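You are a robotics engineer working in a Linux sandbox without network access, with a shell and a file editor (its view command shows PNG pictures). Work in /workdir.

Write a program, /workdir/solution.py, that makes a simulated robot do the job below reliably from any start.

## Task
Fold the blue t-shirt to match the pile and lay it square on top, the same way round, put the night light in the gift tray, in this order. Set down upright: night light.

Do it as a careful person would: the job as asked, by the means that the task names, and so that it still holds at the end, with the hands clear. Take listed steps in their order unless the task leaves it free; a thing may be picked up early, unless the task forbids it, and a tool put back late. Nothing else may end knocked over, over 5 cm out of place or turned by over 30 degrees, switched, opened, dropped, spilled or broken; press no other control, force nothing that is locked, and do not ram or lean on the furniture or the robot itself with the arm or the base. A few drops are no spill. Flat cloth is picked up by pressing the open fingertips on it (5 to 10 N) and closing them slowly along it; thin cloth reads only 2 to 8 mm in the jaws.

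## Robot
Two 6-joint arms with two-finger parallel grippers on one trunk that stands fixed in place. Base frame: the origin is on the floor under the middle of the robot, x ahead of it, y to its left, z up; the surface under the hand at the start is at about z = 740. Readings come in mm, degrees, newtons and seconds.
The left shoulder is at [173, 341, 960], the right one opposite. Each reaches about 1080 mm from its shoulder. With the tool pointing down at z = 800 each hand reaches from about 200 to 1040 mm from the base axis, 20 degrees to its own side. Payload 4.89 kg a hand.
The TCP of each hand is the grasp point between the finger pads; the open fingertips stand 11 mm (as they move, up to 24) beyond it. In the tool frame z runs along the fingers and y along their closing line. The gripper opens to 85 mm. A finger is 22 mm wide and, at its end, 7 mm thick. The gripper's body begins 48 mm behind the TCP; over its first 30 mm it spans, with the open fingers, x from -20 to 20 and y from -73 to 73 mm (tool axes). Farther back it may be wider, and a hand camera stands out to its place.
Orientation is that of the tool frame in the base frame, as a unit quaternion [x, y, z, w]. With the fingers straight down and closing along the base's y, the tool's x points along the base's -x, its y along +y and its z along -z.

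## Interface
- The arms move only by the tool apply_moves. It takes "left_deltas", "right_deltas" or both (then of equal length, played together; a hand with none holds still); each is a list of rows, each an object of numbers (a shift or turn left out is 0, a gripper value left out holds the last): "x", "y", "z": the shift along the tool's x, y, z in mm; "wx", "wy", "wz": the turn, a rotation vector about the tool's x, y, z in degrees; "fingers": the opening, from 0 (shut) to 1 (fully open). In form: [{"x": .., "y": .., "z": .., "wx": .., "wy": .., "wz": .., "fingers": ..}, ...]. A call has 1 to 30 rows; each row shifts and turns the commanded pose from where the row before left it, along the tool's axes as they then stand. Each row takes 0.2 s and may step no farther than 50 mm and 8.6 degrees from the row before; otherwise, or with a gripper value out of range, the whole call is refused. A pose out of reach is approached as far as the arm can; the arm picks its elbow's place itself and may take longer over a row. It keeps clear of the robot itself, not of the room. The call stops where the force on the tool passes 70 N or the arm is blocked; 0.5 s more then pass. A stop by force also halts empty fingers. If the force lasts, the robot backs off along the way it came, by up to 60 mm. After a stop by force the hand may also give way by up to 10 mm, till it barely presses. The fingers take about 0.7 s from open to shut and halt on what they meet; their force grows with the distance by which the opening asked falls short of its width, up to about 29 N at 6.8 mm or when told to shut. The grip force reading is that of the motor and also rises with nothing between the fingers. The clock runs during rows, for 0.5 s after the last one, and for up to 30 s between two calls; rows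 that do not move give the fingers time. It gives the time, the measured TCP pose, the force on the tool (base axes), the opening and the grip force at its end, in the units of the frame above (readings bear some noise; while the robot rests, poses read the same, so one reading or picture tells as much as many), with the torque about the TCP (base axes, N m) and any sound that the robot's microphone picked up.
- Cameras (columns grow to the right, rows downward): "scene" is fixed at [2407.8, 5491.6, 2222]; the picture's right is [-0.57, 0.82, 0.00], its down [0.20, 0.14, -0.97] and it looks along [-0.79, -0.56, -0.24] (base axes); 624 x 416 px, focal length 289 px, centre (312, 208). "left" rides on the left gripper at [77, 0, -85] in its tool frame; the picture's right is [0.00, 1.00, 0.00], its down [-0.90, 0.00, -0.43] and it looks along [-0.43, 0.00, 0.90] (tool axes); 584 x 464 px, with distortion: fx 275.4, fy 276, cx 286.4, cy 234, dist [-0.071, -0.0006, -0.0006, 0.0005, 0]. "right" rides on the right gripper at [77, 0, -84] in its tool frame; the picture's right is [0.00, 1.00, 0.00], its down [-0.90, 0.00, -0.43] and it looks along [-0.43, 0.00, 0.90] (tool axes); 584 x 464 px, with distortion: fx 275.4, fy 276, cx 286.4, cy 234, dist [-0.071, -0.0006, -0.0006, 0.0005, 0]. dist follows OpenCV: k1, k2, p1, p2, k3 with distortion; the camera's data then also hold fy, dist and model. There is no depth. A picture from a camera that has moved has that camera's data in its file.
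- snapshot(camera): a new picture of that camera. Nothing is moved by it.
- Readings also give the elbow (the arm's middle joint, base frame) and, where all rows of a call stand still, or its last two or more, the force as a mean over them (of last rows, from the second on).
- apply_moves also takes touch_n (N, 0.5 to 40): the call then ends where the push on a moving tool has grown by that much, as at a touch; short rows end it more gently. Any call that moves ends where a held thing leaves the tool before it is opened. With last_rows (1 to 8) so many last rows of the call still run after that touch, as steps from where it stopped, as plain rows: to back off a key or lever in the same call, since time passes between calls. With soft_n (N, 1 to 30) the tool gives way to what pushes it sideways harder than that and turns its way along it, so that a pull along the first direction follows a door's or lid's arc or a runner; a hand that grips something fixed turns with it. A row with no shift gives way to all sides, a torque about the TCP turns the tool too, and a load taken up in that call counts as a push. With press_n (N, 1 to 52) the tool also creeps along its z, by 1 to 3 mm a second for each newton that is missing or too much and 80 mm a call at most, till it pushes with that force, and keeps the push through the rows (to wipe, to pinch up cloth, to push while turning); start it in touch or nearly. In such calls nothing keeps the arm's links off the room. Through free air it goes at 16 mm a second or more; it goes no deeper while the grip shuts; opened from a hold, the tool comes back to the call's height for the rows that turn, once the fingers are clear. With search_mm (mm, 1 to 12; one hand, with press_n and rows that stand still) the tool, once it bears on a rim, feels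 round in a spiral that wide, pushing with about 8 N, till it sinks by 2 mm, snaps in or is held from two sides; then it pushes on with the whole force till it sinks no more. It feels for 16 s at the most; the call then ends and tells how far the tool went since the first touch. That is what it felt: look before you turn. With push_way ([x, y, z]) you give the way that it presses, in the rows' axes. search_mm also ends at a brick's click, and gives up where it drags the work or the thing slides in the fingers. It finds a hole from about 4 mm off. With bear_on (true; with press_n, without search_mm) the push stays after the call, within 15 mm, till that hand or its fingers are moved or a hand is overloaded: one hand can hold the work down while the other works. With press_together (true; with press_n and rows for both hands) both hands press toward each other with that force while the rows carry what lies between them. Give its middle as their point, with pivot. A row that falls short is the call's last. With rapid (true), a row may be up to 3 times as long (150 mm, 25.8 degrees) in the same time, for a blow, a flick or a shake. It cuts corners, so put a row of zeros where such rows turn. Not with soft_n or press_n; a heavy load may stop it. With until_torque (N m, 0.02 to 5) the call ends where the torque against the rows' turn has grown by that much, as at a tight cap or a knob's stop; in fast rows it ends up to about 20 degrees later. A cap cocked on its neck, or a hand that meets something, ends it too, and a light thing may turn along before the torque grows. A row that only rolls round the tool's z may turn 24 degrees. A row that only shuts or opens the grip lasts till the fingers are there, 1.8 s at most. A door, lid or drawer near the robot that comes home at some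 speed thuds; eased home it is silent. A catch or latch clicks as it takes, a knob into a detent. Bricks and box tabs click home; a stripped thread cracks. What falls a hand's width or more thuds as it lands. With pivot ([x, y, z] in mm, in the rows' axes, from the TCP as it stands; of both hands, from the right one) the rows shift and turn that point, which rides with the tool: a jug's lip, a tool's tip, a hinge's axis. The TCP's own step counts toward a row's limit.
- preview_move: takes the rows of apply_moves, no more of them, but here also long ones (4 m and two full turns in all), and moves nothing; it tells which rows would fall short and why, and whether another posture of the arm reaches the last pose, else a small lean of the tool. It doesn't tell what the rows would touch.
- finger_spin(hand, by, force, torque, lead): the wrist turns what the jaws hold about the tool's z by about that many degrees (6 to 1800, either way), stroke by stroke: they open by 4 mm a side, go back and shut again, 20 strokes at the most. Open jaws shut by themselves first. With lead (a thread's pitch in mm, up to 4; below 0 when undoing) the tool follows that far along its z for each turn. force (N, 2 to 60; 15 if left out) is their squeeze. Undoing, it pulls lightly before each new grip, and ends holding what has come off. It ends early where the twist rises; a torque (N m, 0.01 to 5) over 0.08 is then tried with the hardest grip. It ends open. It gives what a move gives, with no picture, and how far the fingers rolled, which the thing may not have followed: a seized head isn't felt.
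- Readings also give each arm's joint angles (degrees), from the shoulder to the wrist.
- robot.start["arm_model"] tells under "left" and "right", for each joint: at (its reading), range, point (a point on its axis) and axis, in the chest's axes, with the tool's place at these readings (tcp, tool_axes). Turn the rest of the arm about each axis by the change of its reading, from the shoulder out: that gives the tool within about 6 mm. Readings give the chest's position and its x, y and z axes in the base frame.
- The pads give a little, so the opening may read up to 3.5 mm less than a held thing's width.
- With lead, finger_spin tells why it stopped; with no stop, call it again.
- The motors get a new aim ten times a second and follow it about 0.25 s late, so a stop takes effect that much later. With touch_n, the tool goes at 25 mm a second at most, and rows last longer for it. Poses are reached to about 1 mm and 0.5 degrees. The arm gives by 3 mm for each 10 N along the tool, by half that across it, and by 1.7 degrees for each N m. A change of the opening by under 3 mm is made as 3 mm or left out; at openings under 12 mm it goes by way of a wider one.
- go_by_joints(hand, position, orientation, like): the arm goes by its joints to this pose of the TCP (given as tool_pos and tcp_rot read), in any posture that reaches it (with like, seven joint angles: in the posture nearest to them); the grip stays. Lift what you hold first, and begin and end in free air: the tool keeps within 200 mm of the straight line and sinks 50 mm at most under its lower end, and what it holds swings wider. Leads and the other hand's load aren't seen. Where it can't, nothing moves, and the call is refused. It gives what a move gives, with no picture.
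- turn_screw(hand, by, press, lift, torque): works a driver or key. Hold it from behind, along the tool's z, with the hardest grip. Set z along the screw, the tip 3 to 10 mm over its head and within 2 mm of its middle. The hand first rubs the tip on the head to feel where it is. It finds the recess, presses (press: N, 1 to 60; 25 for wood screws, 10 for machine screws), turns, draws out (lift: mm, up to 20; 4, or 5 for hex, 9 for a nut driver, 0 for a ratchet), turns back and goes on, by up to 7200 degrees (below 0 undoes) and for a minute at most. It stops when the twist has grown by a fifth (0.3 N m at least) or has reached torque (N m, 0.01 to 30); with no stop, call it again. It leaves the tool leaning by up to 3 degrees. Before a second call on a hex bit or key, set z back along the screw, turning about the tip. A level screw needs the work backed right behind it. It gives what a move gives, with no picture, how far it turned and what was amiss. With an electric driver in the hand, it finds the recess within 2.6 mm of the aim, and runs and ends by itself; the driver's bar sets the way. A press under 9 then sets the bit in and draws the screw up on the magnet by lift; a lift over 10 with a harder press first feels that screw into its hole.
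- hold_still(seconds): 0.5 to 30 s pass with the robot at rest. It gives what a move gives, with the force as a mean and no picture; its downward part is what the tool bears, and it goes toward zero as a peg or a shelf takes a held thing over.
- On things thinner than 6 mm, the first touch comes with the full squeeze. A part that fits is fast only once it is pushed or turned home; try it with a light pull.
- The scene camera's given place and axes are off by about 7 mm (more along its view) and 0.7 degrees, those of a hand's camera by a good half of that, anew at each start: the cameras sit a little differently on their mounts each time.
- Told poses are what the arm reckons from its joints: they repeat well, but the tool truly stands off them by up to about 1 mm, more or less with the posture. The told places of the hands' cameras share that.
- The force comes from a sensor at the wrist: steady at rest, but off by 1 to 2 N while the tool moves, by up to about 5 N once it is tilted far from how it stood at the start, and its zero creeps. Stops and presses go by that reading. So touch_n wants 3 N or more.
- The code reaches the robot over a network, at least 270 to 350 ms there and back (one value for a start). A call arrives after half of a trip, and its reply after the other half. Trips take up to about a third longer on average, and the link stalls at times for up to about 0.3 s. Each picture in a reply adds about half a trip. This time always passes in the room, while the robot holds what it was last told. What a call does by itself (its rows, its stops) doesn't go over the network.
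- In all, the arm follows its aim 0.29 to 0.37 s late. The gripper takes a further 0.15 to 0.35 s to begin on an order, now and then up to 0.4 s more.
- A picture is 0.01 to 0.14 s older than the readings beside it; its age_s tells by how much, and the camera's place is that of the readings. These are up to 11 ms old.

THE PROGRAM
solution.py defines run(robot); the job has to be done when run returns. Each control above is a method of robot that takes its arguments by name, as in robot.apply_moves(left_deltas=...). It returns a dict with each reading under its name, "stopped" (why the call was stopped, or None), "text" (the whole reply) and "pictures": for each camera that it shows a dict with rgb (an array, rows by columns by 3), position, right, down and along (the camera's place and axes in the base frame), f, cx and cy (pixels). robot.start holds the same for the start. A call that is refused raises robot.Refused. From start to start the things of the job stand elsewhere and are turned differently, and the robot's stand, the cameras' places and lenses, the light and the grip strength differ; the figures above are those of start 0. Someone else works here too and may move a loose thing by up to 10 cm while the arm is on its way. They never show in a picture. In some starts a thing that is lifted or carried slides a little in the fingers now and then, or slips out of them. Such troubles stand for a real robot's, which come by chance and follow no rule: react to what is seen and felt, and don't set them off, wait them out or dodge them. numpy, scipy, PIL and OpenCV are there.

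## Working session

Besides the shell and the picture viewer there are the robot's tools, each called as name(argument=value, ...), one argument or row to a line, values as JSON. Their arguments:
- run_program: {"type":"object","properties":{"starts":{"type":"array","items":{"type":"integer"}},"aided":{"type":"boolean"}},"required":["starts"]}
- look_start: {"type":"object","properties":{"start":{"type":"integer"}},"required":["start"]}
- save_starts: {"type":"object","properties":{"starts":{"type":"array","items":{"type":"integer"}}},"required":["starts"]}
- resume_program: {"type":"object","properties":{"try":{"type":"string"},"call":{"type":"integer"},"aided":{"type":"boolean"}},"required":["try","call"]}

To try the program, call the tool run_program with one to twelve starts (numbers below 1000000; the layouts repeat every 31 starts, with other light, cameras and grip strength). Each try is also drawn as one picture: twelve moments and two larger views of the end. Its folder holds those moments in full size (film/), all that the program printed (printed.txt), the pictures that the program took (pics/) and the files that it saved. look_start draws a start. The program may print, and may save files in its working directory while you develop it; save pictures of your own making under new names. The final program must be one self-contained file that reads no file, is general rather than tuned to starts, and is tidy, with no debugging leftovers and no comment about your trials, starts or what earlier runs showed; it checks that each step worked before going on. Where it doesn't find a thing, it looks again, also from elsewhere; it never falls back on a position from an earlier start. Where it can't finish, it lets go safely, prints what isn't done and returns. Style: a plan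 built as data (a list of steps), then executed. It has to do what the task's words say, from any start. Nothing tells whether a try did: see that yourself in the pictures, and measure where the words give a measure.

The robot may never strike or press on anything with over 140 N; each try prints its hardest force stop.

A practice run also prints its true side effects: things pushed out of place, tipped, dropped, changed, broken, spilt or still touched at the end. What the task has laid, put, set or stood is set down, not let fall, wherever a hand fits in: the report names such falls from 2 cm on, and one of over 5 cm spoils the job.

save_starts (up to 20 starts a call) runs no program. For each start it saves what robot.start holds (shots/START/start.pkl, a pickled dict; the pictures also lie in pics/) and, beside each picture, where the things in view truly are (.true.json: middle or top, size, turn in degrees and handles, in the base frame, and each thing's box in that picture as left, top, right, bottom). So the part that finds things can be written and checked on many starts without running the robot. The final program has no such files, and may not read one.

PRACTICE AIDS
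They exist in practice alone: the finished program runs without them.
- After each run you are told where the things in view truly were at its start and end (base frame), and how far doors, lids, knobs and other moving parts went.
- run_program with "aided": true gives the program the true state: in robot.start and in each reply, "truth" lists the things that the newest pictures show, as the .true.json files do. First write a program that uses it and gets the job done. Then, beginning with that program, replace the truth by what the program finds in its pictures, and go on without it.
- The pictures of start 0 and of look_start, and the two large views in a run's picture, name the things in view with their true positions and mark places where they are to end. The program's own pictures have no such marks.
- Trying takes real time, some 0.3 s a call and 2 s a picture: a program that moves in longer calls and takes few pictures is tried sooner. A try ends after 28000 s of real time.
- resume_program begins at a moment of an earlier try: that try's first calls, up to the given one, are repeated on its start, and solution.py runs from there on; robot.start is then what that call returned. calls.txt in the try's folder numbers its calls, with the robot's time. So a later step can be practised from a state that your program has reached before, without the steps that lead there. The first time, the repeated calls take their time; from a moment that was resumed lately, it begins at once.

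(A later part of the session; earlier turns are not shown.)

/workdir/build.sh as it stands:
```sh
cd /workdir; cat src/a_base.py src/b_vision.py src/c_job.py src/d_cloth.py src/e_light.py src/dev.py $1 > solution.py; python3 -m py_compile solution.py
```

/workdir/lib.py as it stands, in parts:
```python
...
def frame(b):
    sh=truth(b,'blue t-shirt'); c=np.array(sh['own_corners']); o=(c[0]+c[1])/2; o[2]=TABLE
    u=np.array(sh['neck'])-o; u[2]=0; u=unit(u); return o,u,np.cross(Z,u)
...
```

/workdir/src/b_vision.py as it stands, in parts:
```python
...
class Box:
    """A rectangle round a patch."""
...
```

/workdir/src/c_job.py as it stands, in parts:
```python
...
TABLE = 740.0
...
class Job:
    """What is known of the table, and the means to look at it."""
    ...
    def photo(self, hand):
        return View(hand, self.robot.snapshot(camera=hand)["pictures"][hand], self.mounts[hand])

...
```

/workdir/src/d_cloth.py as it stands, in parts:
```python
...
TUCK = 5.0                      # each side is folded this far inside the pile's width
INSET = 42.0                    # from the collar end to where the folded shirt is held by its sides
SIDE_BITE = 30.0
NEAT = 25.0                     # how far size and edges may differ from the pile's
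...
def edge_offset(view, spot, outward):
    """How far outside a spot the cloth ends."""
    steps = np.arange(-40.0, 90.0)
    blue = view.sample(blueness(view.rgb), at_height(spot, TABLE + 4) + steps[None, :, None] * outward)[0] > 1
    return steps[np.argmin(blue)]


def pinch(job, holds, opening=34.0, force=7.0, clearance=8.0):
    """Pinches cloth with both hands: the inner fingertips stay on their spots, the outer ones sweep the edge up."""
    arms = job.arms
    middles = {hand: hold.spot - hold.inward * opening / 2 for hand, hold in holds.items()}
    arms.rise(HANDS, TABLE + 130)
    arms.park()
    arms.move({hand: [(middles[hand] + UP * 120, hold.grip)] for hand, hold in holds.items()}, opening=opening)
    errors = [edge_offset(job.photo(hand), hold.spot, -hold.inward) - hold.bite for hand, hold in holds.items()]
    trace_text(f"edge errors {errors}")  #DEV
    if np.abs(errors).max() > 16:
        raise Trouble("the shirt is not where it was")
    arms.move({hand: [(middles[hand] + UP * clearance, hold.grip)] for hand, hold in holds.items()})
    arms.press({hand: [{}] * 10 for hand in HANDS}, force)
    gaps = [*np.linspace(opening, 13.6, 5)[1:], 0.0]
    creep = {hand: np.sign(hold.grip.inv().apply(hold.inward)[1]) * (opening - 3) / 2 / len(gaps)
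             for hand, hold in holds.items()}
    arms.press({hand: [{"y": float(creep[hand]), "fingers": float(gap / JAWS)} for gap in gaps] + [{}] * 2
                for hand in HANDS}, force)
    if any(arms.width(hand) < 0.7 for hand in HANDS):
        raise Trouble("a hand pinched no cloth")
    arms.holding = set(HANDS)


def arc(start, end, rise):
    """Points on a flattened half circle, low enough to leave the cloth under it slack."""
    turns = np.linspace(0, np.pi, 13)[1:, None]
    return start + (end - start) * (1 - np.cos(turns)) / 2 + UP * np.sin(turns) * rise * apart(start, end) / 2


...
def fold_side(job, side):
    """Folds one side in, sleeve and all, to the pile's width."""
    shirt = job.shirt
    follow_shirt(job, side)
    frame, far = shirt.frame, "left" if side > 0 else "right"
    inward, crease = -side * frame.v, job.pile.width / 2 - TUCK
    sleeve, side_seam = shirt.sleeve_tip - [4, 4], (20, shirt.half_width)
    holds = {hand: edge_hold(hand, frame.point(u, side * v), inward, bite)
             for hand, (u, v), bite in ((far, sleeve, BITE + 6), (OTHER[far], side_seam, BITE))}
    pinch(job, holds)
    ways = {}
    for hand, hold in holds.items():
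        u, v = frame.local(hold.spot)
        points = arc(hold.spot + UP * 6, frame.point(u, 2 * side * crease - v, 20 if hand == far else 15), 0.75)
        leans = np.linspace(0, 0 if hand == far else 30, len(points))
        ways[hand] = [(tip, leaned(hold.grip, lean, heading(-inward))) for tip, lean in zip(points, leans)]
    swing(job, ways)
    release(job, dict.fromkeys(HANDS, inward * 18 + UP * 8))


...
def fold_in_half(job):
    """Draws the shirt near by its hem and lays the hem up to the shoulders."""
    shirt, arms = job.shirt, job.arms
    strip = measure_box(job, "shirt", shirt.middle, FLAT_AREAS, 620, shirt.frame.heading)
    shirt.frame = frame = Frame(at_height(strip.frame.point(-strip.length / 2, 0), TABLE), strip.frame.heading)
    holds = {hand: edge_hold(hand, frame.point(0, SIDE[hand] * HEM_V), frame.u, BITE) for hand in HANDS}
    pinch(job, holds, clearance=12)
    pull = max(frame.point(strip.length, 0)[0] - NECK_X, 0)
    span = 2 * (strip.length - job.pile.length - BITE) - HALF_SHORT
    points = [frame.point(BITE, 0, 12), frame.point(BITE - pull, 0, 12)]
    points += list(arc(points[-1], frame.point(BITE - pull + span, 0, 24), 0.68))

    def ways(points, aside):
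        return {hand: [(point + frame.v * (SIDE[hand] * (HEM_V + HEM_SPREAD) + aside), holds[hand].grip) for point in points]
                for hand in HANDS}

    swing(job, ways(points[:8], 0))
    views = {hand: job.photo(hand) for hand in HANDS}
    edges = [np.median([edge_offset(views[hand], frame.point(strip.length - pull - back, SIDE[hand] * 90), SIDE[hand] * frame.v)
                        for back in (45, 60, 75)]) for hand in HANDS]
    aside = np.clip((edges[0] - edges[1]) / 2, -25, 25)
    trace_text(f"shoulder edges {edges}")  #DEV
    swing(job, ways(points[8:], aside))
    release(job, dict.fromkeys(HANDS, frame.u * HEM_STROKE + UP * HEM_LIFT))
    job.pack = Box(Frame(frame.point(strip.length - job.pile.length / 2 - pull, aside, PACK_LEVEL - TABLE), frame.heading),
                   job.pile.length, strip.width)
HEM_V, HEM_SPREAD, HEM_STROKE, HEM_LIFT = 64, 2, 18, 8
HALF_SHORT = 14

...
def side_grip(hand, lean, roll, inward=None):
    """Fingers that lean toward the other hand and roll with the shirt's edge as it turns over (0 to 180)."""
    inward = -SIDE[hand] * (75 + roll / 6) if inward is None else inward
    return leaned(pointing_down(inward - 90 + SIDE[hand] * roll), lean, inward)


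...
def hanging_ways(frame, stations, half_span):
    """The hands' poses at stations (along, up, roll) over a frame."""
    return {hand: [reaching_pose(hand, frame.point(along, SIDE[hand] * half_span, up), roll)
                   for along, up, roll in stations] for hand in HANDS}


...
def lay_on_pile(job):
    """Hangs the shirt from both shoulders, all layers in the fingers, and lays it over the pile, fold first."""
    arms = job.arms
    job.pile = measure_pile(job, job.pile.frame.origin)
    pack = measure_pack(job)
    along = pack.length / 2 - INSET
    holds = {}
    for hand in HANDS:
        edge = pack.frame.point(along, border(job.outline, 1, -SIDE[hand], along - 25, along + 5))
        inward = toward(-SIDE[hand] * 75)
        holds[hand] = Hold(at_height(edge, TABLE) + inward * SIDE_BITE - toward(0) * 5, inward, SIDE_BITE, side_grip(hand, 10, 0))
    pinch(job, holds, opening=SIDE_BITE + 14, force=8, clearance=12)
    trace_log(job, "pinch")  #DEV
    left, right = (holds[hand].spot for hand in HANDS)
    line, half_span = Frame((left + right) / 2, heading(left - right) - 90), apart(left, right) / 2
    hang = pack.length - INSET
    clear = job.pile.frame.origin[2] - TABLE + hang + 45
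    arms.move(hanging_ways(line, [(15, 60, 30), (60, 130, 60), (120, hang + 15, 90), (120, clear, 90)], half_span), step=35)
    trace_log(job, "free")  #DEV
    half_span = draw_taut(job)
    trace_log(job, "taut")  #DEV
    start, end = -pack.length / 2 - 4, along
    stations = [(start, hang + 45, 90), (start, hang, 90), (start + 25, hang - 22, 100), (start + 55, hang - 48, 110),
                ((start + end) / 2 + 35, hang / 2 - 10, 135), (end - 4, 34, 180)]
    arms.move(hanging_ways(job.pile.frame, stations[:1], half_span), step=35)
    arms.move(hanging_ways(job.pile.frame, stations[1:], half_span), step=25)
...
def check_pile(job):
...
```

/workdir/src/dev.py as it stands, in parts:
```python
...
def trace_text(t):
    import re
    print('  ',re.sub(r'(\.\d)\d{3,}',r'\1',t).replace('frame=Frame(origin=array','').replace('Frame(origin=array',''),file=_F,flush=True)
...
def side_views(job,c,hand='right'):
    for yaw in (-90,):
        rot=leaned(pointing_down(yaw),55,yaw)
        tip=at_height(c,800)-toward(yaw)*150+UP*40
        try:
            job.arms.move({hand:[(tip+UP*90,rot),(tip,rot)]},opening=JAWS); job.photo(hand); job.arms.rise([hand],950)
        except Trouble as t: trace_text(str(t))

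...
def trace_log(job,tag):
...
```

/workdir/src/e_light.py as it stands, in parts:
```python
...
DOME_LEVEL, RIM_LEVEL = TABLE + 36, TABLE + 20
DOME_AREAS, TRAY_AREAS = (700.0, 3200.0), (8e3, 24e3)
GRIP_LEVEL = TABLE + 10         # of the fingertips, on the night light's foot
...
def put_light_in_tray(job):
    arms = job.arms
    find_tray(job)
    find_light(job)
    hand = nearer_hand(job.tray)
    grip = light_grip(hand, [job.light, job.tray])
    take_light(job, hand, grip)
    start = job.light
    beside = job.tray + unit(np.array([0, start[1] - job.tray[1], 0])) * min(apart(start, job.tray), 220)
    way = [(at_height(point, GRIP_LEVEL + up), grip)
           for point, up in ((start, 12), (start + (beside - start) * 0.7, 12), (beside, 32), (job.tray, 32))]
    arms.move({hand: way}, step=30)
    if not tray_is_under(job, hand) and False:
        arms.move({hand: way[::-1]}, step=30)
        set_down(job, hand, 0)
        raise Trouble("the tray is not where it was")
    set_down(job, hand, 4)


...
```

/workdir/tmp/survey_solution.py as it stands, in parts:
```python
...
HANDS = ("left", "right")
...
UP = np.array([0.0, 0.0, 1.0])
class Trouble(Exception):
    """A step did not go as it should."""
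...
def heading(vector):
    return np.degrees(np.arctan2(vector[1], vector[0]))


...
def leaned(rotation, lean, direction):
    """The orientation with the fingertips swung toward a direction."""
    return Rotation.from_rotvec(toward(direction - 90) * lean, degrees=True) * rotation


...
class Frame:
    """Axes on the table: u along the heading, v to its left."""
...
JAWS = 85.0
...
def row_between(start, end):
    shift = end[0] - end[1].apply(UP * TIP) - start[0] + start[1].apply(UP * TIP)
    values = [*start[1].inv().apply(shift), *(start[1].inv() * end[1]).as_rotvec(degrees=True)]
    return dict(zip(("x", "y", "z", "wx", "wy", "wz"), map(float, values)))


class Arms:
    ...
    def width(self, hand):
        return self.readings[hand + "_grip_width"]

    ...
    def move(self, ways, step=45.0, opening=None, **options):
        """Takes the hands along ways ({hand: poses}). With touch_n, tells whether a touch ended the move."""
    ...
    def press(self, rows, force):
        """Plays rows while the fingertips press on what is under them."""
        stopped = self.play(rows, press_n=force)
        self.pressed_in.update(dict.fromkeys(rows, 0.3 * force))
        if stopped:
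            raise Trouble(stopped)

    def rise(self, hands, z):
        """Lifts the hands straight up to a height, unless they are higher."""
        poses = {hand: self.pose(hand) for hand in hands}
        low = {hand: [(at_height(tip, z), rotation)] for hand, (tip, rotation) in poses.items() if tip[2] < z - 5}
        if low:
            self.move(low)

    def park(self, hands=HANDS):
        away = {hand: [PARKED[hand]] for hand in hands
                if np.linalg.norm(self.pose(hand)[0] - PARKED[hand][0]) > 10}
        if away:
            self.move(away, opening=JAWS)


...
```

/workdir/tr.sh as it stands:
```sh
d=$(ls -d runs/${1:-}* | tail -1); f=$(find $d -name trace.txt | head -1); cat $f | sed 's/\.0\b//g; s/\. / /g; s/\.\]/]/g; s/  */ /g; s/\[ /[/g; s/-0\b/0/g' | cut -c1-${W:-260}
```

```bash
cd /workdir; cat x4.py; echo ------; cat x3.py; for s in 0 2 3 4 7 8; do echo "== $s"; W=230 bash tr.sh 021_start$s | grep -E "variant|mounts|pile|folded shirt|pinch hem|free hem|taut|on pile" | head -24; done; ls runs/021_start3; tail -45 runs/021_start3/calls.txt | cut -c1-150
```

```text
def log(job,tag):
    r=job.robot.snapshot(camera='scene')
    for t in r.get('truth') or []:
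        if t['name']=='blue t-shirt':
            c=np.array(t['centre']); C=np.array(t['own_corners']); n=np.array(t['neck']); h=(C[0]+C[1])/2
            back=(c-(n+h)/2)
            trace_text('%s centre %s neck %.0f hem %.0f hemline %.0f sleeves %.0f shear %.0f'%(tag,c,heading(n-c),heading(h-c),heading(C[1]-C[0])-90,heading(C[3]-C[2])-90,Frame(c,heading(-back)).local(h)[1]-Frame(c,heading(-back)).local(n)[1]))
def spin1(job,turn,force,off=0,per=10,settle=14):
    arms=job.arms; F=measure_pack(job).frame; hand='left'
    yaw=wrap(F.heading+90,180); 
    if abs(yaw+turn/2)>100: yaw-=180*np.sign(yaw+turn/2)
    grip=pointing_down(yaw); at=F.point(off,0)
    arms.move({hand: [(at_height(at, TABLE + up), grip) for up in (130, 6)]}, opening=JAWS)
    arms.press({hand: [{}] * settle}, force); log(job,'pressed')
    count=int(np.ceil(abs(turn)/per/2))
    piv=[float(x) for x in grip.inv().apply(-off*F.u)]
    for k in range(2):
        arms.play({hand: [{"wz": float(-turn / count/2)}] * count}, press_n=force, **(dict(pivot=piv) if off else {})); log(job,'turned'); 
    arms.rise([hand], TABLE + 130); F.heading+=turn
    job.pack.frame.origin[:2]=F.origin[:2]
def spin2(job,turn,force,half=70):
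    arms=job.arms; F=measure_pack(job).frame; arms.park()
    for k in range(2):
        a0=90-turn/4
        def pose(h,a,up): return (at_height(F.origin+toward(a)*SIDE[h]*half,TABLE+up),pointing_down(a-90-90*SIDE[h]))
        arms.move({h:[pose(h,a0,up) for up in (80,6)] for h in HANDS},opening=JAWS)
        arms.press({h:[{}]*14 for h in HANDS},force)
        A=np.linspace(a0,a0+turn/2,13)
        arms.press({h:[row_between(pose(h,a,0),pose(h,b,0)) for a,b in zip(A,A[1:])] for h in HANDS},force); log(job,'turned')
        arms.rise(HANDS,TABLE+80)
    F.heading+=turn
def run(robot):
    job=Job(robot)
    job.mounts={'left':np.array([0.2,0.4,-0.4,0,0.3,-1.4]),'right':np.array([0.6,0.1,0,2.9,-4.4,11.3])}
    job.pack=Box(Frame(np.array([745,41.4,754]),0),240,196)
    log(job,'start')
    for name,f in (('two +',lambda:spin2(job,180,3)),('two -',lambda:spin2(job,-180,3)),('off30 +',lambda:spin1(job,180,4,30,8)),('off30 -',lambda:spin1(job,-180,4,30,8)),('mid + 7N',lambda:spin1(job,180,7)),('mid - 3N slow',lambda:spin1(job,-180,3,0,4))):
        trace_text('== '+name)
        try: f()
        except Trouble as t: trace_text(str(t)); job.arms.rise(HANDS,900)
    measure_pack(job)
------
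def log(job,tag):
    r=job.robot.snapshot(camera='scene'); a=job.arms
    L,R=a.pose('left')[0],a.pose('right')[0]; F=Frame((L+R)/2,heading(L-R)-90)
    for t in r.get('truth') or []:
        if t['name']=='blue t-shirt':
            P=np.array(t['own_corners']+[t['neck']]); Q=np.c_[F.local(P),P[:,2]-F.origin[2]].round().astype(int)
            trace_text('%s t%.0f hem %s %s sleeves %s %s neck %s'%(tag,a.readings['time_s'],*Q))
def setup(robot):
    job=Job(robot)
    job.mounts={'left':np.array([0.2,0.4,-0.4,0,0.3,-1.4]),'right':np.array([0.6,0.1,0,2.9,-4.4,11.3])}
    job.pile=Box(Frame(np.array([635.4,-393.7,775]),-11.1),239.1,216.7)
    job.pack=Box(Frame(np.array([752.3,41.8,754]),-170),240,191)
    return job
def run(robot):
    job=setup(robot); arms=job.arms
    pack=measure_pack(job); P=job.outline
    sides={h:border(P,1,-SIDE[h],-pack.length/2+15,-pack.length/2+55) for h in HANDS}
    vs={h:sides[h]+SIDE[h]*24 for h in HANDS}
    bite=28; hang=pack.length-8
    spots={h:at_height(pack.frame.point(border(P,0,-1,vs[h]-15,vs[h]+15)+bite,vs[h]),TABLE) for h in HANDS}
    edge=Frame((spots['left']+spots['right'])/2,heading(spots['left']-spots['right'])-90); half_span=apart(*spots.values())/2
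    trace_text(f'{edge} {half_span}')
    pinch(job, spots, -edge.u, dict.fromkeys(HANDS, bite), opening=42, force=8, clearance=12); log(job,'pinch')
    up = dict.fromkeys(HANDS, 0)
    clear = job.pile.frame.origin[2] - TABLE + hang + 45
    go=lambda F,st,step=35: arms.move(hanging_ways(F,st,half_span,up),step=step)
    go(edge,[(-12, 50), (-67, 170)]); log(job,'half')
    go(edge,[(-137, hang + 15)]); log(job,'tip')
    go(edge,[(-147, clear)]); log(job,'free')
    robot.hold_still(seconds=4); log(job,'later')
    start, end = pack.length / 2 + 6, 17 - pack.length / 2
    go(job.pile.frame,[(start, hang + 45)]); log(job,'over')
    go(job.pile.frame,[(start, hang - 8), (start - 25, hang - 35)],25); log(job,'touch')
    go(job.pile.frame,[(start - 55, hang - 63)],25); log(job,'bent')
    go(job.pile.frame,[((start + end) / 2 - 35, hang / 2 - 30), (end, 18)],25); log(job,'down')
    release(job, -job.pile.frame.u, opening=26, stroke=20, lift=2)
    check_pile(job); print(job.flaws)
== 0
 variant 0
 == find the shirt and its pile
 mounts {'left': array([0.2, 0.4, 0.2, 4.8, 2.2, 4.5]), 'right': array([0.4, 0.1, 0.1, 0.5, 3.6, 4 ])} agreeing 0.99
 34.8 r 30 look<measure_pile | R [504 -371 1020] F[0 0 1] w85.3 g0 
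 pile Box(([586.9, -354.1, 775 ]), heading=-1.6), length=240.9, width=218)
== 2
 variant 1
 == find the shirt and its pile
 mounts {'left': array([0 , 0.3, 0.1, 6.3, 0.2, 4 ]), 'right': array([0.1, 0.5, 0.2, 1.9, -2.4, 2 ])} agreeing 1.00
 33.5 r 30 look<measure_pile | R [499 -381 1022] F[0 0 0] w85.2 g0 
 pile Box(([577.5, -360.8, 776 ]), heading=12.1), length=240.3, width=217.2)
 folded shirt Box(([750.1, 29.9, 754 ]), heading=2.5), length=244.7, width=206.3) fill 0.95
 == turn the folded shirt round
 folded shirt Box(([750 , 29.8, 754 ]), heading=2.5), length=244.8, width=206.3) fill 0.95
 folded shirt Box(([752.9, 33.4, 754 ]), heading=175.6), length=245.5, width=202.8) fill 0.96
 == lay the shirt on the pile
 195.4 r 535 look<measure_pile | R [497 -376 1029] F[-1 0 0] w85.2 g0 
 pile Box(([577.6, -360.6, 775 ]), heading=11.9), length=240.5, width=217.7)
 folded shirt Box(([752.9, 33 , 754 ]), heading=175.6), length=245.8, width=202.8) fill 0.95
 215.3 r 552 pinch<lay_on_pile | L [677 132 857] F[0 -1 1] w44 g0 | R [661 -52 860] F[0 0 1] w44.4 g0 
 218 r 557 pinch<lay_on_pile | L [677 131 752] F[1 0 1] w44 g0 | R [662 -51 751] F[-1 1 1] w44.4 g0 
 221 r 578 pinch<lay_on_pile | L [678 130 743] F[1 2 6] w44.4 g2 | R [663 -50 744] F[-2 -1 8] w44.4 g1 {'press_n': 8} 
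 223.4 r 602 pinch<lay_on_pile | L [683 110 747] F[0 2 7] w4.8 g7 | R [668 -30 747] F[-2 -1 7] w6.8 g11 {'press_n': 8} 
 pinch hem [-44 27 -5] [-38 -47 -1] sleeves [73 67 8] [78 -53 7] neck [-21 -1 -5]
 229.2 r 663 lay_on_pile | L [803 98 1022] F[0 -1 2] w4.4 g5 | R [786 -44 1023] F[0 2 1] w4.8 g26 
 free hem [-39 16 13] [-36 -36 -3] sleeves [-18 -7 -158] [2 -76 -83] neck [-30 -101 -68]
 234.9 r 707 draw_taut<lay_on_pile | L [806 117 1022] F[0 -3 2] w4.4 g5 | R [784 -61 1022] F[0 4 2] w4.8 g26 {'touch_n': 3} stopped in row 14 (right hand): the force on the tool changed by as much as was asked; the commanded pose 
 taut 142 179
 taut hem [-33 30 12] [-29 -43 -5] sleeves [-13 -25 -160] [5 -92 -83] neck [-30 -118 -70]
 240.7 r 750 lay_on_pile | L [435 -302 1025] F[1 -2 2] w4.4 g5 | R [472 -473 1025] F[0 4 2] w4.8 g26 
== 3
 variant 2
 == find the shirt and its pile
 mounts {'left': array([0.2, 0.5, 0.5, 0.3, 0.1, -1.1]), 'right': array([0.6, 0.1, 0 , 2.5, -4.1, 11.7])} agreeing 0.99
 33.1 r 34 look<measure_pile | R [559 -406 1023] F[0 0 0] w85.1 g0 
 pile Box(([635.5, -393.8, 776 ]), heading=-10.8), length=238.4, width=215.3)
 folded shirt Box(([745.4, 47.7, 754 ]), heading=0.5), length=241.1, width=194.2) fill 0.95
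 == turn the folded shirt round
 folded shirt Box(([745.5, 47.9, 754 ]), heading=0.7), length=241.3, width=194.3) fill 0.95
 folded shirt Box(([748., 44., 754]), heading=-177.2), length=242.5, width=194.4) fill 0.94
 == lay the shirt on the pile
 213.3 r 538 look<measure_pile | R [554 -400 1029] F[1 0 0] w85.1 g0 
 pile Box(([635.5, -393.5, 776 ]), heading=-10.8), length=238.5, width=215.2)
 folded shirt Box(([747.4, 43.8, 754 ]), heading=-177.4), length=243.9, width=194.3) fill 0.94
 231.7 r 552 pinch<lay_on_pile | L [659 129 858] F[0 0 1] w44.5 g0 | R [668 -49 860] F[1 0 0] w43.5 g0 
 234.4 r 559 pinch<lay_on_pile | L [660 129 752] F[-1 0 1] w44.5 g0 | R [669 -49 752] F[-1 0 1] w43.5 g0 
 237.4 r 582 pinch<lay_on_pile | L [660 128 743] F[-1 0 7] w44.8 g1 | R [669 -47 743] F[0 -1 7] w44 g2 {'press_n': 8} 
 239.8 r 607 pinch<lay_on_pile | L [666 108 747] F[0 2 8] w6.4 g14 | R [675 -27 747] F[0 -2 8] w4.8 g11 {'press_n': 8} 
 pinch hem [-39 31 -3] [-41 -28 0] sleeves [71 60 12] [73 -37 7] neck [-32 5 -5]
 245.7 r 676 lay_on_pile | L [787 115 1021] F[0 1 1] w4.8 g38 | R [796 -19 1021] F[-1 0 -2] w4.5 g10 
 free hem [1 8 11] [-49 -51 -11] sleeves [5 54 -120] [-29 7 -156] neck [-25 -14 -38]
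 251 r 735 draw_taut<lay_on_pile | L [786 131 1021] F[0 -1 2] w4.8 g38 | R [797 -35 1020] F[-1 2 -1] w4 g9 {'touch_n': 3} stopped in row 14 (right hand): the force on the tool changed by as much as was asked; the commanded pose no
 taut 134 167
 taut hem [-4 27 17] [-47 -71 -11] sleeves [8 66 -119] [-25 17 -155] neck [-12 -1 -40]
 256.7 r 781 lay_on_pile | L [527 -289 1021] F[0 -1 2] w4.8 g38 | R [497 -451 1024] F[0 2 -2] w4 g10 
== 4
 variant 3
 == find the shirt and its pile
 mounts {'left': array([0.1, 0.4, 0.7, 1.7, -3.4, -6.1]), 'right': array([0.2, 0.3, 0.3, 1 , 1.6, 0.7])} agreeing 0.99
 32.9 r 34 look<measure_pile | R [560 -426 1022] F[1 0 0] w85.3 g0 
 pile Box(([643., -424., 775]), heading=2.2), length=239.9, width=216.8)
 folded shirt Box(([744.3, 37.1, 754 ]), heading=3.2), length=240.9, width=209.9) fill 0.95
 == turn the folded shirt round
 folded shirt Box(([744.3, 36.9, 754 ]), heading=3.1), length=241, width=210.5) fill 0.95
 folded shirt Box(([745 , 35.5, 754 ]), heading=177.3), length=245.1, width=207.5) fill 0.95
 == lay the shirt on the pile
 193.4 r 514 look<measure_pile | R [561 -424 1029] F[2 0 0] w85.3 g0 
 pile Box(([643., -424., 776]), heading=2.2), length=239.9, width=216.5)
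 folded shirt Box(([745.2, 35.7, 754 ]), heading=177.5), length=245.5, width=207.7) fill 0.95
 212.2 r 531 pinch<lay_on_pile | L [665 134 859] F[-1 1 1] w44 g0 | R [658 -56 861] F[-1 -2 1] w44.3 g0 
 214.8 r 536 pinch<lay_on_pile | L [666 133 752] F[0 1 1] w44 g0 | R [658 -57 752] F[0 -2 0] w44.8 g0 
 217.8 r 555 pinch<lay_on_pile | L [666 132 743] F[-1 2 8] w44.3 g1 | R [659 -55 744] F[-2 -2 8] w45.1 g1 {'press_n': 8} 
 220.1 r 575 pinch<lay_on_pile | L [671 112 747] F[0 3 6] w5.9 g16 | R [664 -35 747] F[-1 -4 8] w6.8 g3 {'press_n': 8} 
 pinch hem [-40 34 -3] [-39 -33 -1] sleeves [74 63 5] [76 -39 9] neck [-27 7 -5]
 225.8 r 630 lay_on_pile | L [792 106 1024] F[-1 0 1] w5.7 g15 | R [784 -42 1022] F[-3 -4 -1] w3.5 g20 
 free hem [-15 21 17] [-54 -68 -10] sleeves [2 73 -88] [-55 13 -135] neck [-29 86 -57]
 230.6 r 669 draw_taut<lay_on_pile | L [793 119 1023] F[-1 -2 0] w5.7 g15 | R [783 -56 1023] F[-3 -2 0] w3.5 g20 {'touch_n': 3} stopped in row 13 (right hand): the force on the tool changed by as much as was asked; the commanded p
 taut 147 175
 taut hem [-7 35 23] [-51 -92 -5] sleeves [4 77 -88] [-57 18 -132] neck [-29 97 -58]
 236.5 r 718 lay_on_pile | L [513 -342 1023] F[0 1 1] w5.7 g15 | R [518 -514 1027] F[-3 -3 0] w3.5 g21 
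== 7
 variant 4
 == find the shirt and its pile
 mounts {'left': array([0.1, 0 , 0.2, -3.2, -3 , -2.6]), 'right': array([0 , 0.7, 0.2, 3.9, 2.7, -5.3])} agreeing 0.99
 32.2 r 34 look<measure_pile | R [519 -395 1024] F[0 0 0] w85.1 g0 
 pile Box(([600.9, -376.8, 774 ]), heading=1.9), length=240.3, width=217.6)
 folded shirt Box(([749.4, 53.4, 754 ]), heading=5.3), length=249.3, width=208.3) fill 0.94
 == turn the folded shirt round
 folded shirt Box(([749.3, 53.1, 754 ]), heading=5.4), length=249.5, width=208.2) fill 0.94
 folded shirt Box(([751.6, 52.2, 754 ]), heading=176.4), length=248, width=203.1) fill 0.95
 == lay the shirt on the pile
 207.6 r 532 look<measure_pile | R [520 -388 1027] F[0 0 0] w85.1 g0 
 pile Box(([600.8, -377.1, 775 ]), heading=1.9), length=240.4, width=216.8)
 folded shirt Box(([751.2, 52.1, 754 ]), heading=176.2), length=249.1, width=203.4) fill 0.94
 225.6 r 547 pinch<lay_on_pile | L [672 151 859] F[0 1 0] w44.5 g0 | R [660 -35 860] F[-1 0 -1] w44.1 g0 
 228.3 r 553 pinch<lay_on_pile | L [673 149 752] F[0 0 0] w44.5 g0 | R [660 -36 752] F[-1 0 -1] w44.1 g0 
 231.2 r 573 pinch<lay_on_pile | L [674 147 742] F[0 2 9] w44.8 g1 | R [660 -34 743] F[0 -2 6] w44.5 g2 {'press_n': 8} 
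 233.7 r 596 pinch<lay_on_pile | L [679 127 746] F[0 2 7] w6.1 g10 | R [666 -14 747] F[0 -1 7] w4.6 g31 {'press_n': 8} 
 pinch hem [-44 24 2] [-35 -36 -1] sleeves [74 56 9] [85 -41 9] neck [-19 6 -4]
 239.4 r 659 lay_on_pile | L [798 117 1025] F[0 0 -2] w4.6 g32 | R [785 -24 1025] F[0 1 -2] w4.6 g31 
 free hem [-26 13 17] [-21 -34 14] sleeves [7 49 -82] [10 -50 -91] neck [-60 7 -8]
 243.6 r 706 draw_taut<lay_on_pile | L [798 126 1025] F[1 -1 -2] w4.6 g32 | R [785 -33 1024] F[0 4 -2] w4.6 g31 {'touch_n': 3} stopped in row 9 (right hand): the force on the tool changed by as much as was asked; the commanded pos
 taut 141 159
 taut hem [-28 21 20] [-19 -43 18] sleeves [8 47 -80] [11 -53 -89] neck [-46 5 3]
 249.5 r 760 lay_on_pile | L [470 -304 1028] F[1 0 -2] w4.6 g32 | R [475 -460 1029] F[0 3 -2] w4.6 g32 
== 8
 variant 5
 == find the shirt and its pile
 mounts {'left': array([0.4, 0.5, 0.2, 0.5, -1.8, -5.5]), 'right': array([0 , 0.6, 0.2, -1.5, 0.6, 0.3])} agreeing 0.99
 34.6 r 35 look<measure_pile | R [559 -422 1024] F[0 0 -2] w85.2 g0 
 pile Box(([642.1, -419 , 775 ]), heading=-2.1), length=239.7, width=216.6)
 folded shirt Box(([744.4, 15.9, 754 ]), heading=3), length=245.9, width=201.5) fill 0.94
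 == turn the folded shirt round
 folded shirt Box(([744.3, 16 , 754 ]), heading=2.8), length=245.9, width=201.5) fill 0.94
 folded shirt Box(([745.5, 13.7, 754 ]), heading=177.3), length=247, width=198.6) fill 0.94
 == lay the shirt on the pile
 201.8 r 522 look<measure_pile | R [561 -419 1028] F[-1 0 -2] w85.2 g0 
 pile Box(([641.7, -419.7, 776 ]), heading=-1.6), length=239.3, width=216.1)
 folded shirt Box(([745.6, 13.6, 754 ]), heading=177.2), length=247.2, width=198.6) fill 0.94
 222 r 539 pinch<lay_on_pile | L [667 109 860] F[0 0 0] w44 g0 | R [658 -75 859] F[0 -1 0] w44.4 g0 
 224.9 r 545 pinch<lay_on_pile | L [666 107 752] F[0 1 0] w44 g0 | R [656 -74 752] F[0 0 0] w44.4 g0 
 227.9 r 563 pinch<lay_on_pile | L [666 105 743] F[-1 1 8] w44.4 g1 | R [657 -72 744] F[-1 -1 7] w44.8 g0 {'press_n': 8} 
 230.3 r 588 pinch<lay_on_pile | L [672 86 747] F[1 2 8] w6.8 g9 | R [663 -53 747] F[0 -3 6] w6.4 g13 {'press_n': 8} 
 pinch hem [-41 26 -5] [-42 -31 -2] sleeves [82 57 10] [80 -37 3] neck [-22 5 -5]
 236.2 r 646 lay_on_pile | L [791 78 1024] F[1 -1 -2] w6.4 g7 | R [783 -61 1024] F[0 -1 0] w4.8 g30 
 free hem [-27 17 16] [-24 -16 3] sleeves [3 61 -88] [6 -40 -91] neck [-52 -3 -19]
 241.2 r 684 draw_taut<lay_on_pile | L [792 90 1024] F[0 -2 -2] w6.4 g8 | R [783 -72 1024] F[-1 1 1] w4.8 g30 {'touch_n': 3} stopped in row 11 (left hand): the force on the tool changed by as much as was asked; the commanded pose 
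 taut 139 162
 taut hem [-14 28 30] [-21 -32 13] sleeves [4 55 -89] [4 -47 -89] neck [-42 1 3]
 247.8 r 737 lay_on_pile | L [517 -336 1027] F[0 -1 -2] w6.4 g7 | R [511 -497 1027] F[0 1 1] w4.8 g30 
calls.txt
film
film.png
pics
printed.txt
solution.py
trace.txt
112 216.0 s snapshot
113 218.8 s apply_moves
114 222.1 s apply_moves
115 222.4 s snapshot
116 226.0 s apply_moves
117 231.7 s apply_moves
118 232.0 s snapshot
119 232.5 s snapshot
120 234.4 s apply_moves
121 237.4 s apply_moves
122 239.8 s apply_moves
123 240.2 s snapshot
124 240.7 s snapshot
125 241.2 s snapshot
126 245.7 s apply_moves
127 246.0 s snapshot
128 246.5 s snapshot
129 247.0 s snapshot
130 251.0 s apply_moves
131 251.4 s snapshot
132 251.9 s snapshot
133 252.4 s snapshot
134 256.7 s apply_moves
135 261.2 s apply_moves
136 261.5 s snapshot
137 262.0 s snapshot
138 262.6 s snapshot
139 264.6 s apply_moves
140 265.9 s apply_moves
141 266.2 s snapshot
142 266.7 s snapshot
143 267.2 s snapshot
144 267.7 s snapshot
145 268.2 s snapshot
146 270.4 s apply_moves
147 272.3 s apply_moves
148 272.6 s snapshot
149 273.1 s snapshot
150 279.1 s apply_moves
151 281.1 s apply_moves
152 281.4 s snapshot
153 286.3 s apply_moves
154 286.6 s snapshot
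155 288.5 s apply_moves
156 292.3 s apply_moves
```

```bash
cd /workdir; cp -r src tmp/src_0405; python3 - <<'E'
import re
p='src/d_cloth.py'; s=open(p).read()
old=s[s.index('def pinch('):s.index('def arc(')]
new='''def pinching_pose(hold, gap, thickness):
    """The pose in which the inner fingertip stands on cloth of a thickness and the outer one on the table."""
    lean = np.degrees(np.arcsin(thickness / (max(gap, 13.0) + 7)))
    return hold.spot - hold.inward * max(gap, 3.0) / 2, leaned(hold.grip, lean, heading(hold.inward))


def pinch(job, holds, thickness=0.0, force=7.0):
    """Pinches cloth with both hands: the inner fingertips stay on their spots, the outer ones sweep the edge up."""
    arms = job.arms
    opening = min(hold.bite for hold in holds.values()) + 12
    gaps = [*np.linspace(opening, 13.6, int(opening / 6.5)), 0.0]
    poses = {hand: [pinching_pose(hold, gap, thickness) for gap in gaps] for hand, hold in holds.items()}

    def hover(up):
        return {hand: [(own[0][0] + UP * up, own[0][1])] for hand, own in poses.items()}

    arms.rise(HANDS, TABLE + 130)
    arms.park()
    arms.move(hover(120), opening=opening)
    errors = [edge_offset(job.photo(hand), hold.spot, -hold.inward) - hold.bite for hand, hold in holds.items()]
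    trace_text(f"edge errors {errors}")  #DEV
    if np.abs(errors).max() > 16:
        raise Trouble("the shirt is not where it was")
    arms.move(hover(10))
    arms.press({hand: [{}] * 10 for hand in HANDS}, force)
    arms.press({hand: [{**row_between(start, end), "fingers": float(gap / JAWS)}
                       for start, end, gap in zip(own, own[1:], gaps[1:])] + [{}] * 2
                for hand, own in poses.items()}, force)
    if any(arms.width(hand) < 0.7 for hand in HANDS):
        raise Trouble("a hand pinched no cloth")
    arms.holding = set(HANDS)


'''
s=s.replace(old,new)
s=s.replace("pinch(job, holds, clearance=12)","pinch(job, holds)")
s=s.replace("side_grip(hand, 10, 0))","side_grip(hand, 0, 0))").replace("pinch(job, holds, opening=SIDE_BITE + 14, force=8, clearance=12)","pinch(job, holds, PACK_THICKNESS, force=8)")
s=s.replace("INSET = 42.0 ","INSET = 54.0 ").replace("SIDE_BITE = 30.0","SIDE_BITE = 38.0\nPACK_THICKNESS = 8.5")
s=s.replace("HEM_V, HEM_SPREAD, HEM_STROKE, HEM_LIFT = 64, 2, 18, 8\nHALF_SHORT = 14","HEM_V, HEM_SPREAD, HEM_STROKE, HEM_LIFT = 78, 3, 18, 8\nHALF_SHORT = 22")
s=s.replace('''    arms.move(hanging_ways(line, [(15, 60, 30), (60, 130, 60),''','''    arms.move(hanging_ways(line, [(15, 60, 30)], half_span), step=35)
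    trace_log(job, "raised")  #DEV
    arms.move(hanging_ways(line, [(60, 130, 60),''')
open(p,'w').write(s)
p='src/e_light.py'; s=open(p).read()
s=s.replace("(700.0, 3200.0)","(400.0, 3200.0)").replace(" and False","")
open(p,'w').write(s)
E
cat > x6.py <<'E'
STATES={
 (577,-360):({'left':[0,0.3,0.1,6.3,0.2,4],'right':[0.1,0.5,0.2,1.9,-2.4,2]},[752.9,33,754],175.6),
}
PHOTOS=HANDS
LOGCAMS=('left','right','scene')
def run(robot):
    job=Job(robot)
    job.mounts={k:np.array(v) for k,v in zip(HANDS,MOUNTS)}
    job.pile=Box(Frame(np.array(PILE+[775.]),0),239,217)
    job.pack=Box(Frame(np.array([748,38.,754]),180),240,200)
    try:
        lay_on_pile(job); check_pile(job); side_views(job,job.pile.frame.origin)
    except Trouble as t: print(t)
    print(job.flaws)
MOUNTS=[[0.2,0.5,0.5,0.3,0.1,-1.1],[0.6,0.1,0,2.5,-4.1,11.7]]; PILE=[635.5,-393.5]
E
bash build.sh x6.py; cat dry2.py | head -70; sed -n 105,117p runs/021_start3/calls.txt
```

```text
"""kinematic dry run with a crude renderer"""
import sys,os,json,pickle,viz
src=open('solution.py').read().replace("open('trace.txt','w')","open('tmp/drytrace.txt','w')"); exec(src)
class Fake:
    class Refused(Exception): pass
    def __init__(s,L):
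        s.L=L; s.start={k:v for k,v in L['start'].items() if k!='pictures'}; s.st=dict(s.start); s.t=0; s.stage=0; s.held=None; s.worst=[1e9,0]; s.calls=0; s.j7=dict(left=0,right=0); s.jr=dict(left=[0,0],right=[0,0])
    def apply_moves(s,**k):
        s.calls+=1
        for h in HANDS:
            rows=k.get(h+'_deltas') or []
            assert len(rows)<=30
            p=np.array(s.st[h+'_tool_pos']); R=Rotation.from_quat(s.st[h+'_tcp_rot'])
            for r in rows:
                d=np.array([r.get(a,0) for a in 'xyz']); w=np.array([r.get('w'+a,0) for a in 'xyz'])
                assert np.linalg.norm(d)<=50 and (np.linalg.norm(w)<=8.6 or (abs(w[:2]).max()==0 and abs(w[2])<=24)),(d,w)
                p=p+R.apply(d); R=R*Rotation.from_rotvec(w,degrees=True)
                z=R.apply(UP); w1,w2,w3=wrist(h,p+z*TIP,z); lk=unit(w3-w2); mx=-R.apply([1,0,0])
                j7=SIDE[h]*np.degrees(np.arctan2(np.cross(lk,mx)@-z,lk@mx)); s.j7[h]=s.j7[h]+wrap(j7-s.j7[h]); s.jr[h]=[min(s.jr[h][0],s.j7[h]),max(s.jr[h][1],s.j7[h])]
                if 'fingers' in r:
                    tip=p+R.apply(UP*TIP)
                    s.st[h+'_grip_width']=max(r['fingers']*85,3)
                    if r['fingers']==0 and apart(tip,s.L['light'])<15: s.held=h; s.st[h+'_grip_width']=40
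                    elif s.held==h: s.held=None
            if 'press_n' in k and rows: p=p-UP*(p+R.apply(UP*TIP)-740)[2]
            s.st[h+'_tool_pos']=p; s.st[h+'_tcp_rot']=R.as_quat()
            if s.held==h: s.L['light']=at_height(p+R.apply(UP*TIP),776)
        s.t+=.2*max(len(k.get(h+'_deltas') or []) for h in HANDS)+1
        s.st.update(time_s=s.t,stopped=None); return dict(s.st)
    def snapshot(s,camera):
        if camera=='scene': return
        h=camera; p=np.array(s.st[h+'_tool_pos']); R=Rotation.from_quat(s.st[h+'_tcp_rot']); L=s.L
        c=dict(position=p+R.apply([77,0,-85]),right=R.apply([0,1,0]),down=R.apply(unit(np.array([-.9,0,-.43]))),along=R.apply(unit(np.array([-.43,0,.9]))),f=275.4,fy=276,cx=286.4,cy=234,dist=np.zeros(5))
        U,V=np.meshgrid(np.arange(584),np.arange(464)); W=((U-286.4)/275.4)[...,None]*c['right']+((V-234)/276)[...,None]*c['down']+c['along']
        im=np.zeros((464,584,3),'u1')+np.array([190,180,165],'u1')
        def poly(F,pts,z,col):
            P=F.local(c['position']+W*((z-c['position'][2])/np.minimum(W[...,2:],-1e-3)))
            m=np.zeros((1400,1400),'u1'); cv2.fillPoly(m,[np.round(np.array(pts)+700).astype('i4')],1)
            im[cv2.remap(m,(P[...,0]+700).astype('f4'),(P[...,1]+700).astype('f4'),0)>0]=col
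        rect=lambda a,b:[(a/2,b/2),(a/2,-b/2),(-a/2,-b/2),(-a/2,b/2)]
        op=[(0,182),(295,182),(283,220),(386,274),(452,145),(498,57),(484,0)]; fo=[(0,107),(470,107),(498,57),(484,0)]
        B=(77,125,184)
        if s.stage<3: poly(L['shirt'],(op if s.stage<2 else fo)+[(u,-v) for u,v in (op if s.stage<1 else fo)[::-1]],743,B)
        elif s.stage==3: poly(s.pack,rect(242,214),754,B)
        poly(L['pile'],rect(240,215),762,B); poly(L['tray'],rect(130,110),760,(200,40,40))
        poly(Frame(L['light'],0),[(20*np.cos(a),20*np.sin(a)) for a in np.arange(0,6.3,.2)],776,(240,210,50))
        im[400:]=20
        c['rgb']=im; return dict(pictures={h:c})
def layout(n):
    T=[]
    for c in ('left','right','scene'): T+=json.load(open(f'shots/{n%16}/pics/000_{c}.true.json'))['things']
    g=lambda k:[t for t in T if t['name']==k][0]
    sh=g('blue t-shirt'); c=np.array(sh['own_corners']); o=at_height((c[0]+c[1])/2,740); p=g('folded blue t-shirt'); t=g('works tray')
    L=dict(shirt=Frame(o,heading(np.array(sh['neck'])-o)),pile=Frame(np.array(p['centre']),p['yaw']+90),tray=Frame(np.array(t['top']),t['yaw']),light=np.array(g('night light')['centre']) if n%16!=12 else np.array([800.,300,768]),start=pickle.load(open(f'shots/{n%16}/start.pkl','rb')))
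    if n>=16:
        r=np.random.default_rng(n); d=np.array([r.uniform(-25,25),r.uniform(-35,35),0])
        for k in('shirt','pile','tray'): L[k]=Frame(L[k].origin+d+np.array([*r.uniform(-10,10,2),0]),L[k].heading+r.uniform(-5,5))
        L['light']=L['light']+d
    return L
level_of=lambda *a:775.
collar_end=lambda v,b:1 if abs(wrap(b.frame.heading))<90 else -1
fit_mounts=lambda *a:({h:np.zeros(6) for h in HANDS},1)
_perform=perform
def perform(job,step):
    F=job.robot; chk=step.check
    def check(job,*a):
        if step.act is fold_side: F.stage=1 if a[0]<0 else 2
        if step.act in(fold_in_half,turn_pack): F.stage=3; F.pack=job.pack.frame
        if step.act is lay_on_pile: F.stage=4
        if chk: chk(job,*a)
105 204.0 s apply_moves
106 207.4 s apply_moves
107 207.8 s snapshot
108 211.4 s apply_moves
109 213.3 s apply_moves
110 213.7 s snapshot
111 215.7 s apply_moves
112 216.0 s snapshot
113 218.8 s apply_moves
114 222.1 s apply_moves
115 222.4 s snapshot
116 226.0 s apply_moves
117 231.7 s apply_moves
```

resume_program(
  try="021_start3",
  call=107,
  aided=true,
)

```text
start 3: the program ran to its end; ended at 292 s after 52 calls; force stops 0; side effects: none; picture: runs/022_start3/film.png
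truly, at the start (base frame, mm): blue t-shirt middle [750.0, 48.0, 742.0], its own corners (two of the hem, then the upper outer ends) [[482.0, -121.0, 742.0], [500.0, 243.0, 742.0], [890.0, 316.0, 743.0], [863.0, -232.0, 743.0]], the middle of its top edge [974.0, 37.0, 742.0], 100% lying open; night light middle [707.0, 368.0, 768.0], turned 87.0 degrees; works tray top [910.0, -342.0, 744.0], turned -80.0 degrees; folded blue t-shirt middle [637.0, -393.0, 771.0], turned -101.0 degrees; folded blue t-shirt middle [633.0, -406.0, 750.0], turned -104.0 degrees
truly, at the end (base frame, mm): blue t-shirt middle [632.0, -398.0, 795.0], its own corners (two of the hem, then the upper outer ends) [[769.0, -376.0, 789.0], [746.0, -437.0, 796.0], [634.0, -339.0, 792.0], [624.0, -448.0, 794.0]], the middle of its top edge [743.0, -417.0, 797.0], 25% lying open; night light middle [714.0, 499.0, 768.0], turned 87.0 degrees; works tray top [910.0, -342.0, 744.0], turned -80.0 degrees; folded blue t-shirt middle [637.0, -393.0, 771.0], turned -101.0 degrees; folded blue t-shirt middle [633.0, -406.0, 750.0], turned -104.0 degrees; gift tray middle [910.0, -342.0, 751.0], turned -80.0 degrees
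[]
```

```bash
cd /workdir; W=230 bash tr.sh 022 | grep -v joints | tail -42; ls runs/022_start3/pics; cat mont.py pick.py
```

```text
 211.2 r 377 park<look | L [479 429 1020] F[-1 0 0] w85.1 g0 
 213.1 r 378 look<measure_pile | R [555 -400 1028] F[0 0 0] w85.1 g0 
 215.5 r 381 look<find | R [692 -393 1035] F[0 1 0] w85.1 g0 
 ring 0.1 0
 pile Box(([635.7, -394.6, 775 ]), heading=-10.4), length=239.5, width=215.8)
 218.6 r 384 park<look | R [480 -431 1020] F[0 1 1] w85.1 g0 
 221.8 r 385 look<find | L [773 57 1018] F[0 0 1] w85.1 g0 
 folded shirt Box(([747.9, 47.1, 754 ]), heading=181.8), length=243.4, width=194.2) fill 0.94
 TRUTH {'centre': [756, 46, 752], 'corners': [[863, -42, 743], [859, 139, 762], [626, 134, 757], [637, -54, 755]], 'top_z': 778, 'own_corners': [[627, 75, 744], [631, 5, 748], [739, 105, 760], [746, 9, 754]], 'lies_open': 0.25, 'n
 226 r 388 park<pinch | L [481 431 1021] F[0 -1 1] w85.1 g0 
 231.5 r 391 pinch<lay_on_pile | L [677 129 860] F[0 0 1] w50.4 g0 | R [681 -38 862] F[1 0 -1] w50.4 g0 
 edge errors [-5, 3]
 234.2 r 396 pinch<lay_on_pile | L [675 128 750] F[0 0 1] w50.4 g0 | R [682 -39 751] F[0 -1 1] w50.4 g0 
 237.3 r 415 pinch<lay_on_pile | L [676 127 742] F[0 2 7] w50.9 g1 | R [682 -37 742] F[-2 -1 9] w50.9 g2 {'press_n': 8} 
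 240.1 r 436 pinch<lay_on_pile | L [682 107 747] F[1 2 6] w7.7 g14 | R [689 -16 746] F[1 -2 6] w7.2 g16 {'press_n': 8} 
 pinch hem [-53 25 -3] [-53 -30 0] sleeves [55 57 11] [56 -41 7] neck [-45 -1 -5]
 243.6 r 467 lay_on_pile<<module> | L [696 104 800] F[0 1 2] w7.2 g13 | R [703 -13 799] F[-1 0 -2] w6.7 g14 
 raised hem [-54 22 -5] [-52 -22 2] sleeves [50 56 -22] [46 -38 -38] neck [-62 -2 -29]
 248.2 r 501 lay_on_pile<<module> | L [802 111 1009] F[1 2 1] w6.7 g12 | R [808 -9 1009] F[0 0 -2] w6.7 g15 
 free hem [-19 2 25] [-14 -9 31] sleeves [7 66 -57] [8 -41 -66] neck [-55 -11 16]
 253 r 532 draw_taut<lay_on_pile | L [801 123 1009] F[0 0 2] w6.7 g12 | R [809 -21 1009] F[-1 2 -1] w6.7 g14 {'touch_n': 3} stopped in row 12 (left hand): the force on the tool changed by as much as was asked; the commanded pose n
 taut 120 145
 taut hem [-5 13 31] [-5 -21 36] sleeves [6 62 -62] [7 -47 -65] neck [-43 -5 27]
 258.6 r 568 lay_on_pile<<module> | L [525 -302 1008] F[0 0 2] w6.7 g12 | R [497 -441 1013] F[0 1 -1] w6.7 g14 
 left short 0 inward -105 lean 55
 262.9 r 600 lay_on_pile<<module> | L [712 -335 809] F[0 0 3] w6.7 g12 | R [685 -478 808] F[-1 3 -1] w6.7 g14 
 low hem [56 36 -5] [46 -25 4] sleeves [-78 53 -12] [-69 -55 -14] neck [38 -5 7]
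 266.4 r 633 draw_taut<lay_on_pile | L [711 -333 808] F[0 -1 2] w6.7 g13 | R [684 -480 807] F[0 4 -1] w6.7 g15 {'touch_n': 3} stopped in row 5 (right hand): the force on the tool changed by as much as was asked; the commanded pose
 taut 145 150
 left short 0 inward -98 lean 42
 267.8 r 646 lay_on_pile<<module> | L [717 -335 794] F[-1 -2 3] w7.2 g12 | R [689 -480 794] F[0 3 -1] w6.7 g14 
 down hem [57 40 -2] [46 -25 6] sleeves [-80 53 -3] [-70 -54 0] neck [40 -1 8]
 272 r 695 set_jaws<release | L [717 -333 794] F[0 2 2] w17.9 g0 | R [689 -481 794] F[0 0 -2] w17.9 g0 
 273.8 r 711 release<lay_on_pile | L [723 -299 893] F[0 2 2] w17.9 g0 | R [683 -515 894] F[-1 1 -2] w17.9 g0 
 280.5 r 724 park<release | L [480 430 1019] F[0 0 1] w85.1 g0 | R [480 -431 1020] F[0 0 0] w85.1 g0 
 283.5 r 731 look<find | R [692 -395 1050] F[0 0 1] w85.1 g0 
 on pile [-110.3 -106 ] [127.4 102.7] of 120 108
 TRUTH {'centre': [632, -398, 795], 'corners': [[765, -312, 786], [551, -289, 801], [517, -468, 795], [738, -504, 787]], 'top_z': 820, 'own_corners': [[769, -376, 789], [746, -437, 796], [634, -339, 792], [624, -448, 794]], 'lies_
 ring 0.1 0
 289.7 r 740 side_views<<module> | R [635 -244 840] F[3 1 2] w85.1 g0 
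 292 r 745 rise<side_views | R [635 -244 949] F[2 1 2] w85.1 g0 
134_left.json
134_left.png
138_right.json
138_right.png
140_right.json
140_right.png
143_left.json
143_left.png
147_left.json
147_left.png
148_right.json
148_right.png
153_left.json
153_left.png
154_right.json
154_right.png
155_scene.json
155_scene.png
157_left.json
157_left.png
158_right.json
158_right.png
159_scene.json
159_scene.png
161_left.json
161_left.png
162_right.json
162_right.png
163_scene.json
163_scene.png
165_left.json
165_left.png
166_right.json
166_right.png
167_scene.json
167_scene.png
170_left.json
170_left.png
171_right.json
171_right.png
172_scene.json
172_scene.png
175_left.json
175_left.png
176_right.json
176_right.png
177_scene.json
177_scene.png
178_left.json
178_left.png
179_right.json
179_right.png
182_left.json
182_left.png
183_right.json
183_right.png
187_right.json
187_right.png
189_right.json
189_right.png
import sys, cv2, numpy as np
def mont(files, cols, out, scale=1.0, labels=None):
    ims=[cv2.imread(f) if isinstance(f,str) else f for f in files]
    h=max(i.shape[0] for i in ims); w=max(i.shape[1] for i in ims)
    rows=(len(ims)+cols-1)//cols
    M=np.zeros((rows*h,cols*w,3),np.uint8)
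    for k,i in enumerate(ims):
        i=i.copy()
        lab=labels[k] if labels else (files[k][-40:] if isinstance(files[k],str) else str(k))
        cv2.putText(i,lab,(5,18),0,0.55,(0,0,255),2)
        M[k//cols*h:k//cols*h+i.shape[0],k%cols*w:k%cols*w+i.shape[1]]=i
    if scale!=1: M=cv2.resize(M,None,fx=scale,fy=scale,interpolation=cv2.INTER_AREA)
    cv2.imwrite(out,M)
if __name__=='__main__':
    mont(sys.argv[4:],int(sys.argv[2]),sys.argv[1],float(sys.argv[3]))
import sys,glob
from mont import mont
d=sorted(glob.glob('runs/%s*'%sys.argv[1]))[-1]
fs=[glob.glob(f'{d}/pics/{int(n):03d}_*.png')[0] for n in sys.argv[3:]]
mont(fs,int(sys.argv[2]),'tmp/m1.png',1 if int(sys.argv[2])<4 else .8,labels=[f.split('/')[-1] for f in fs])
```

```bash
cd /workdir; python3 pick.py 022 3 147 148 143 157 158 159 187 189 167
```

```text
(no output)
```

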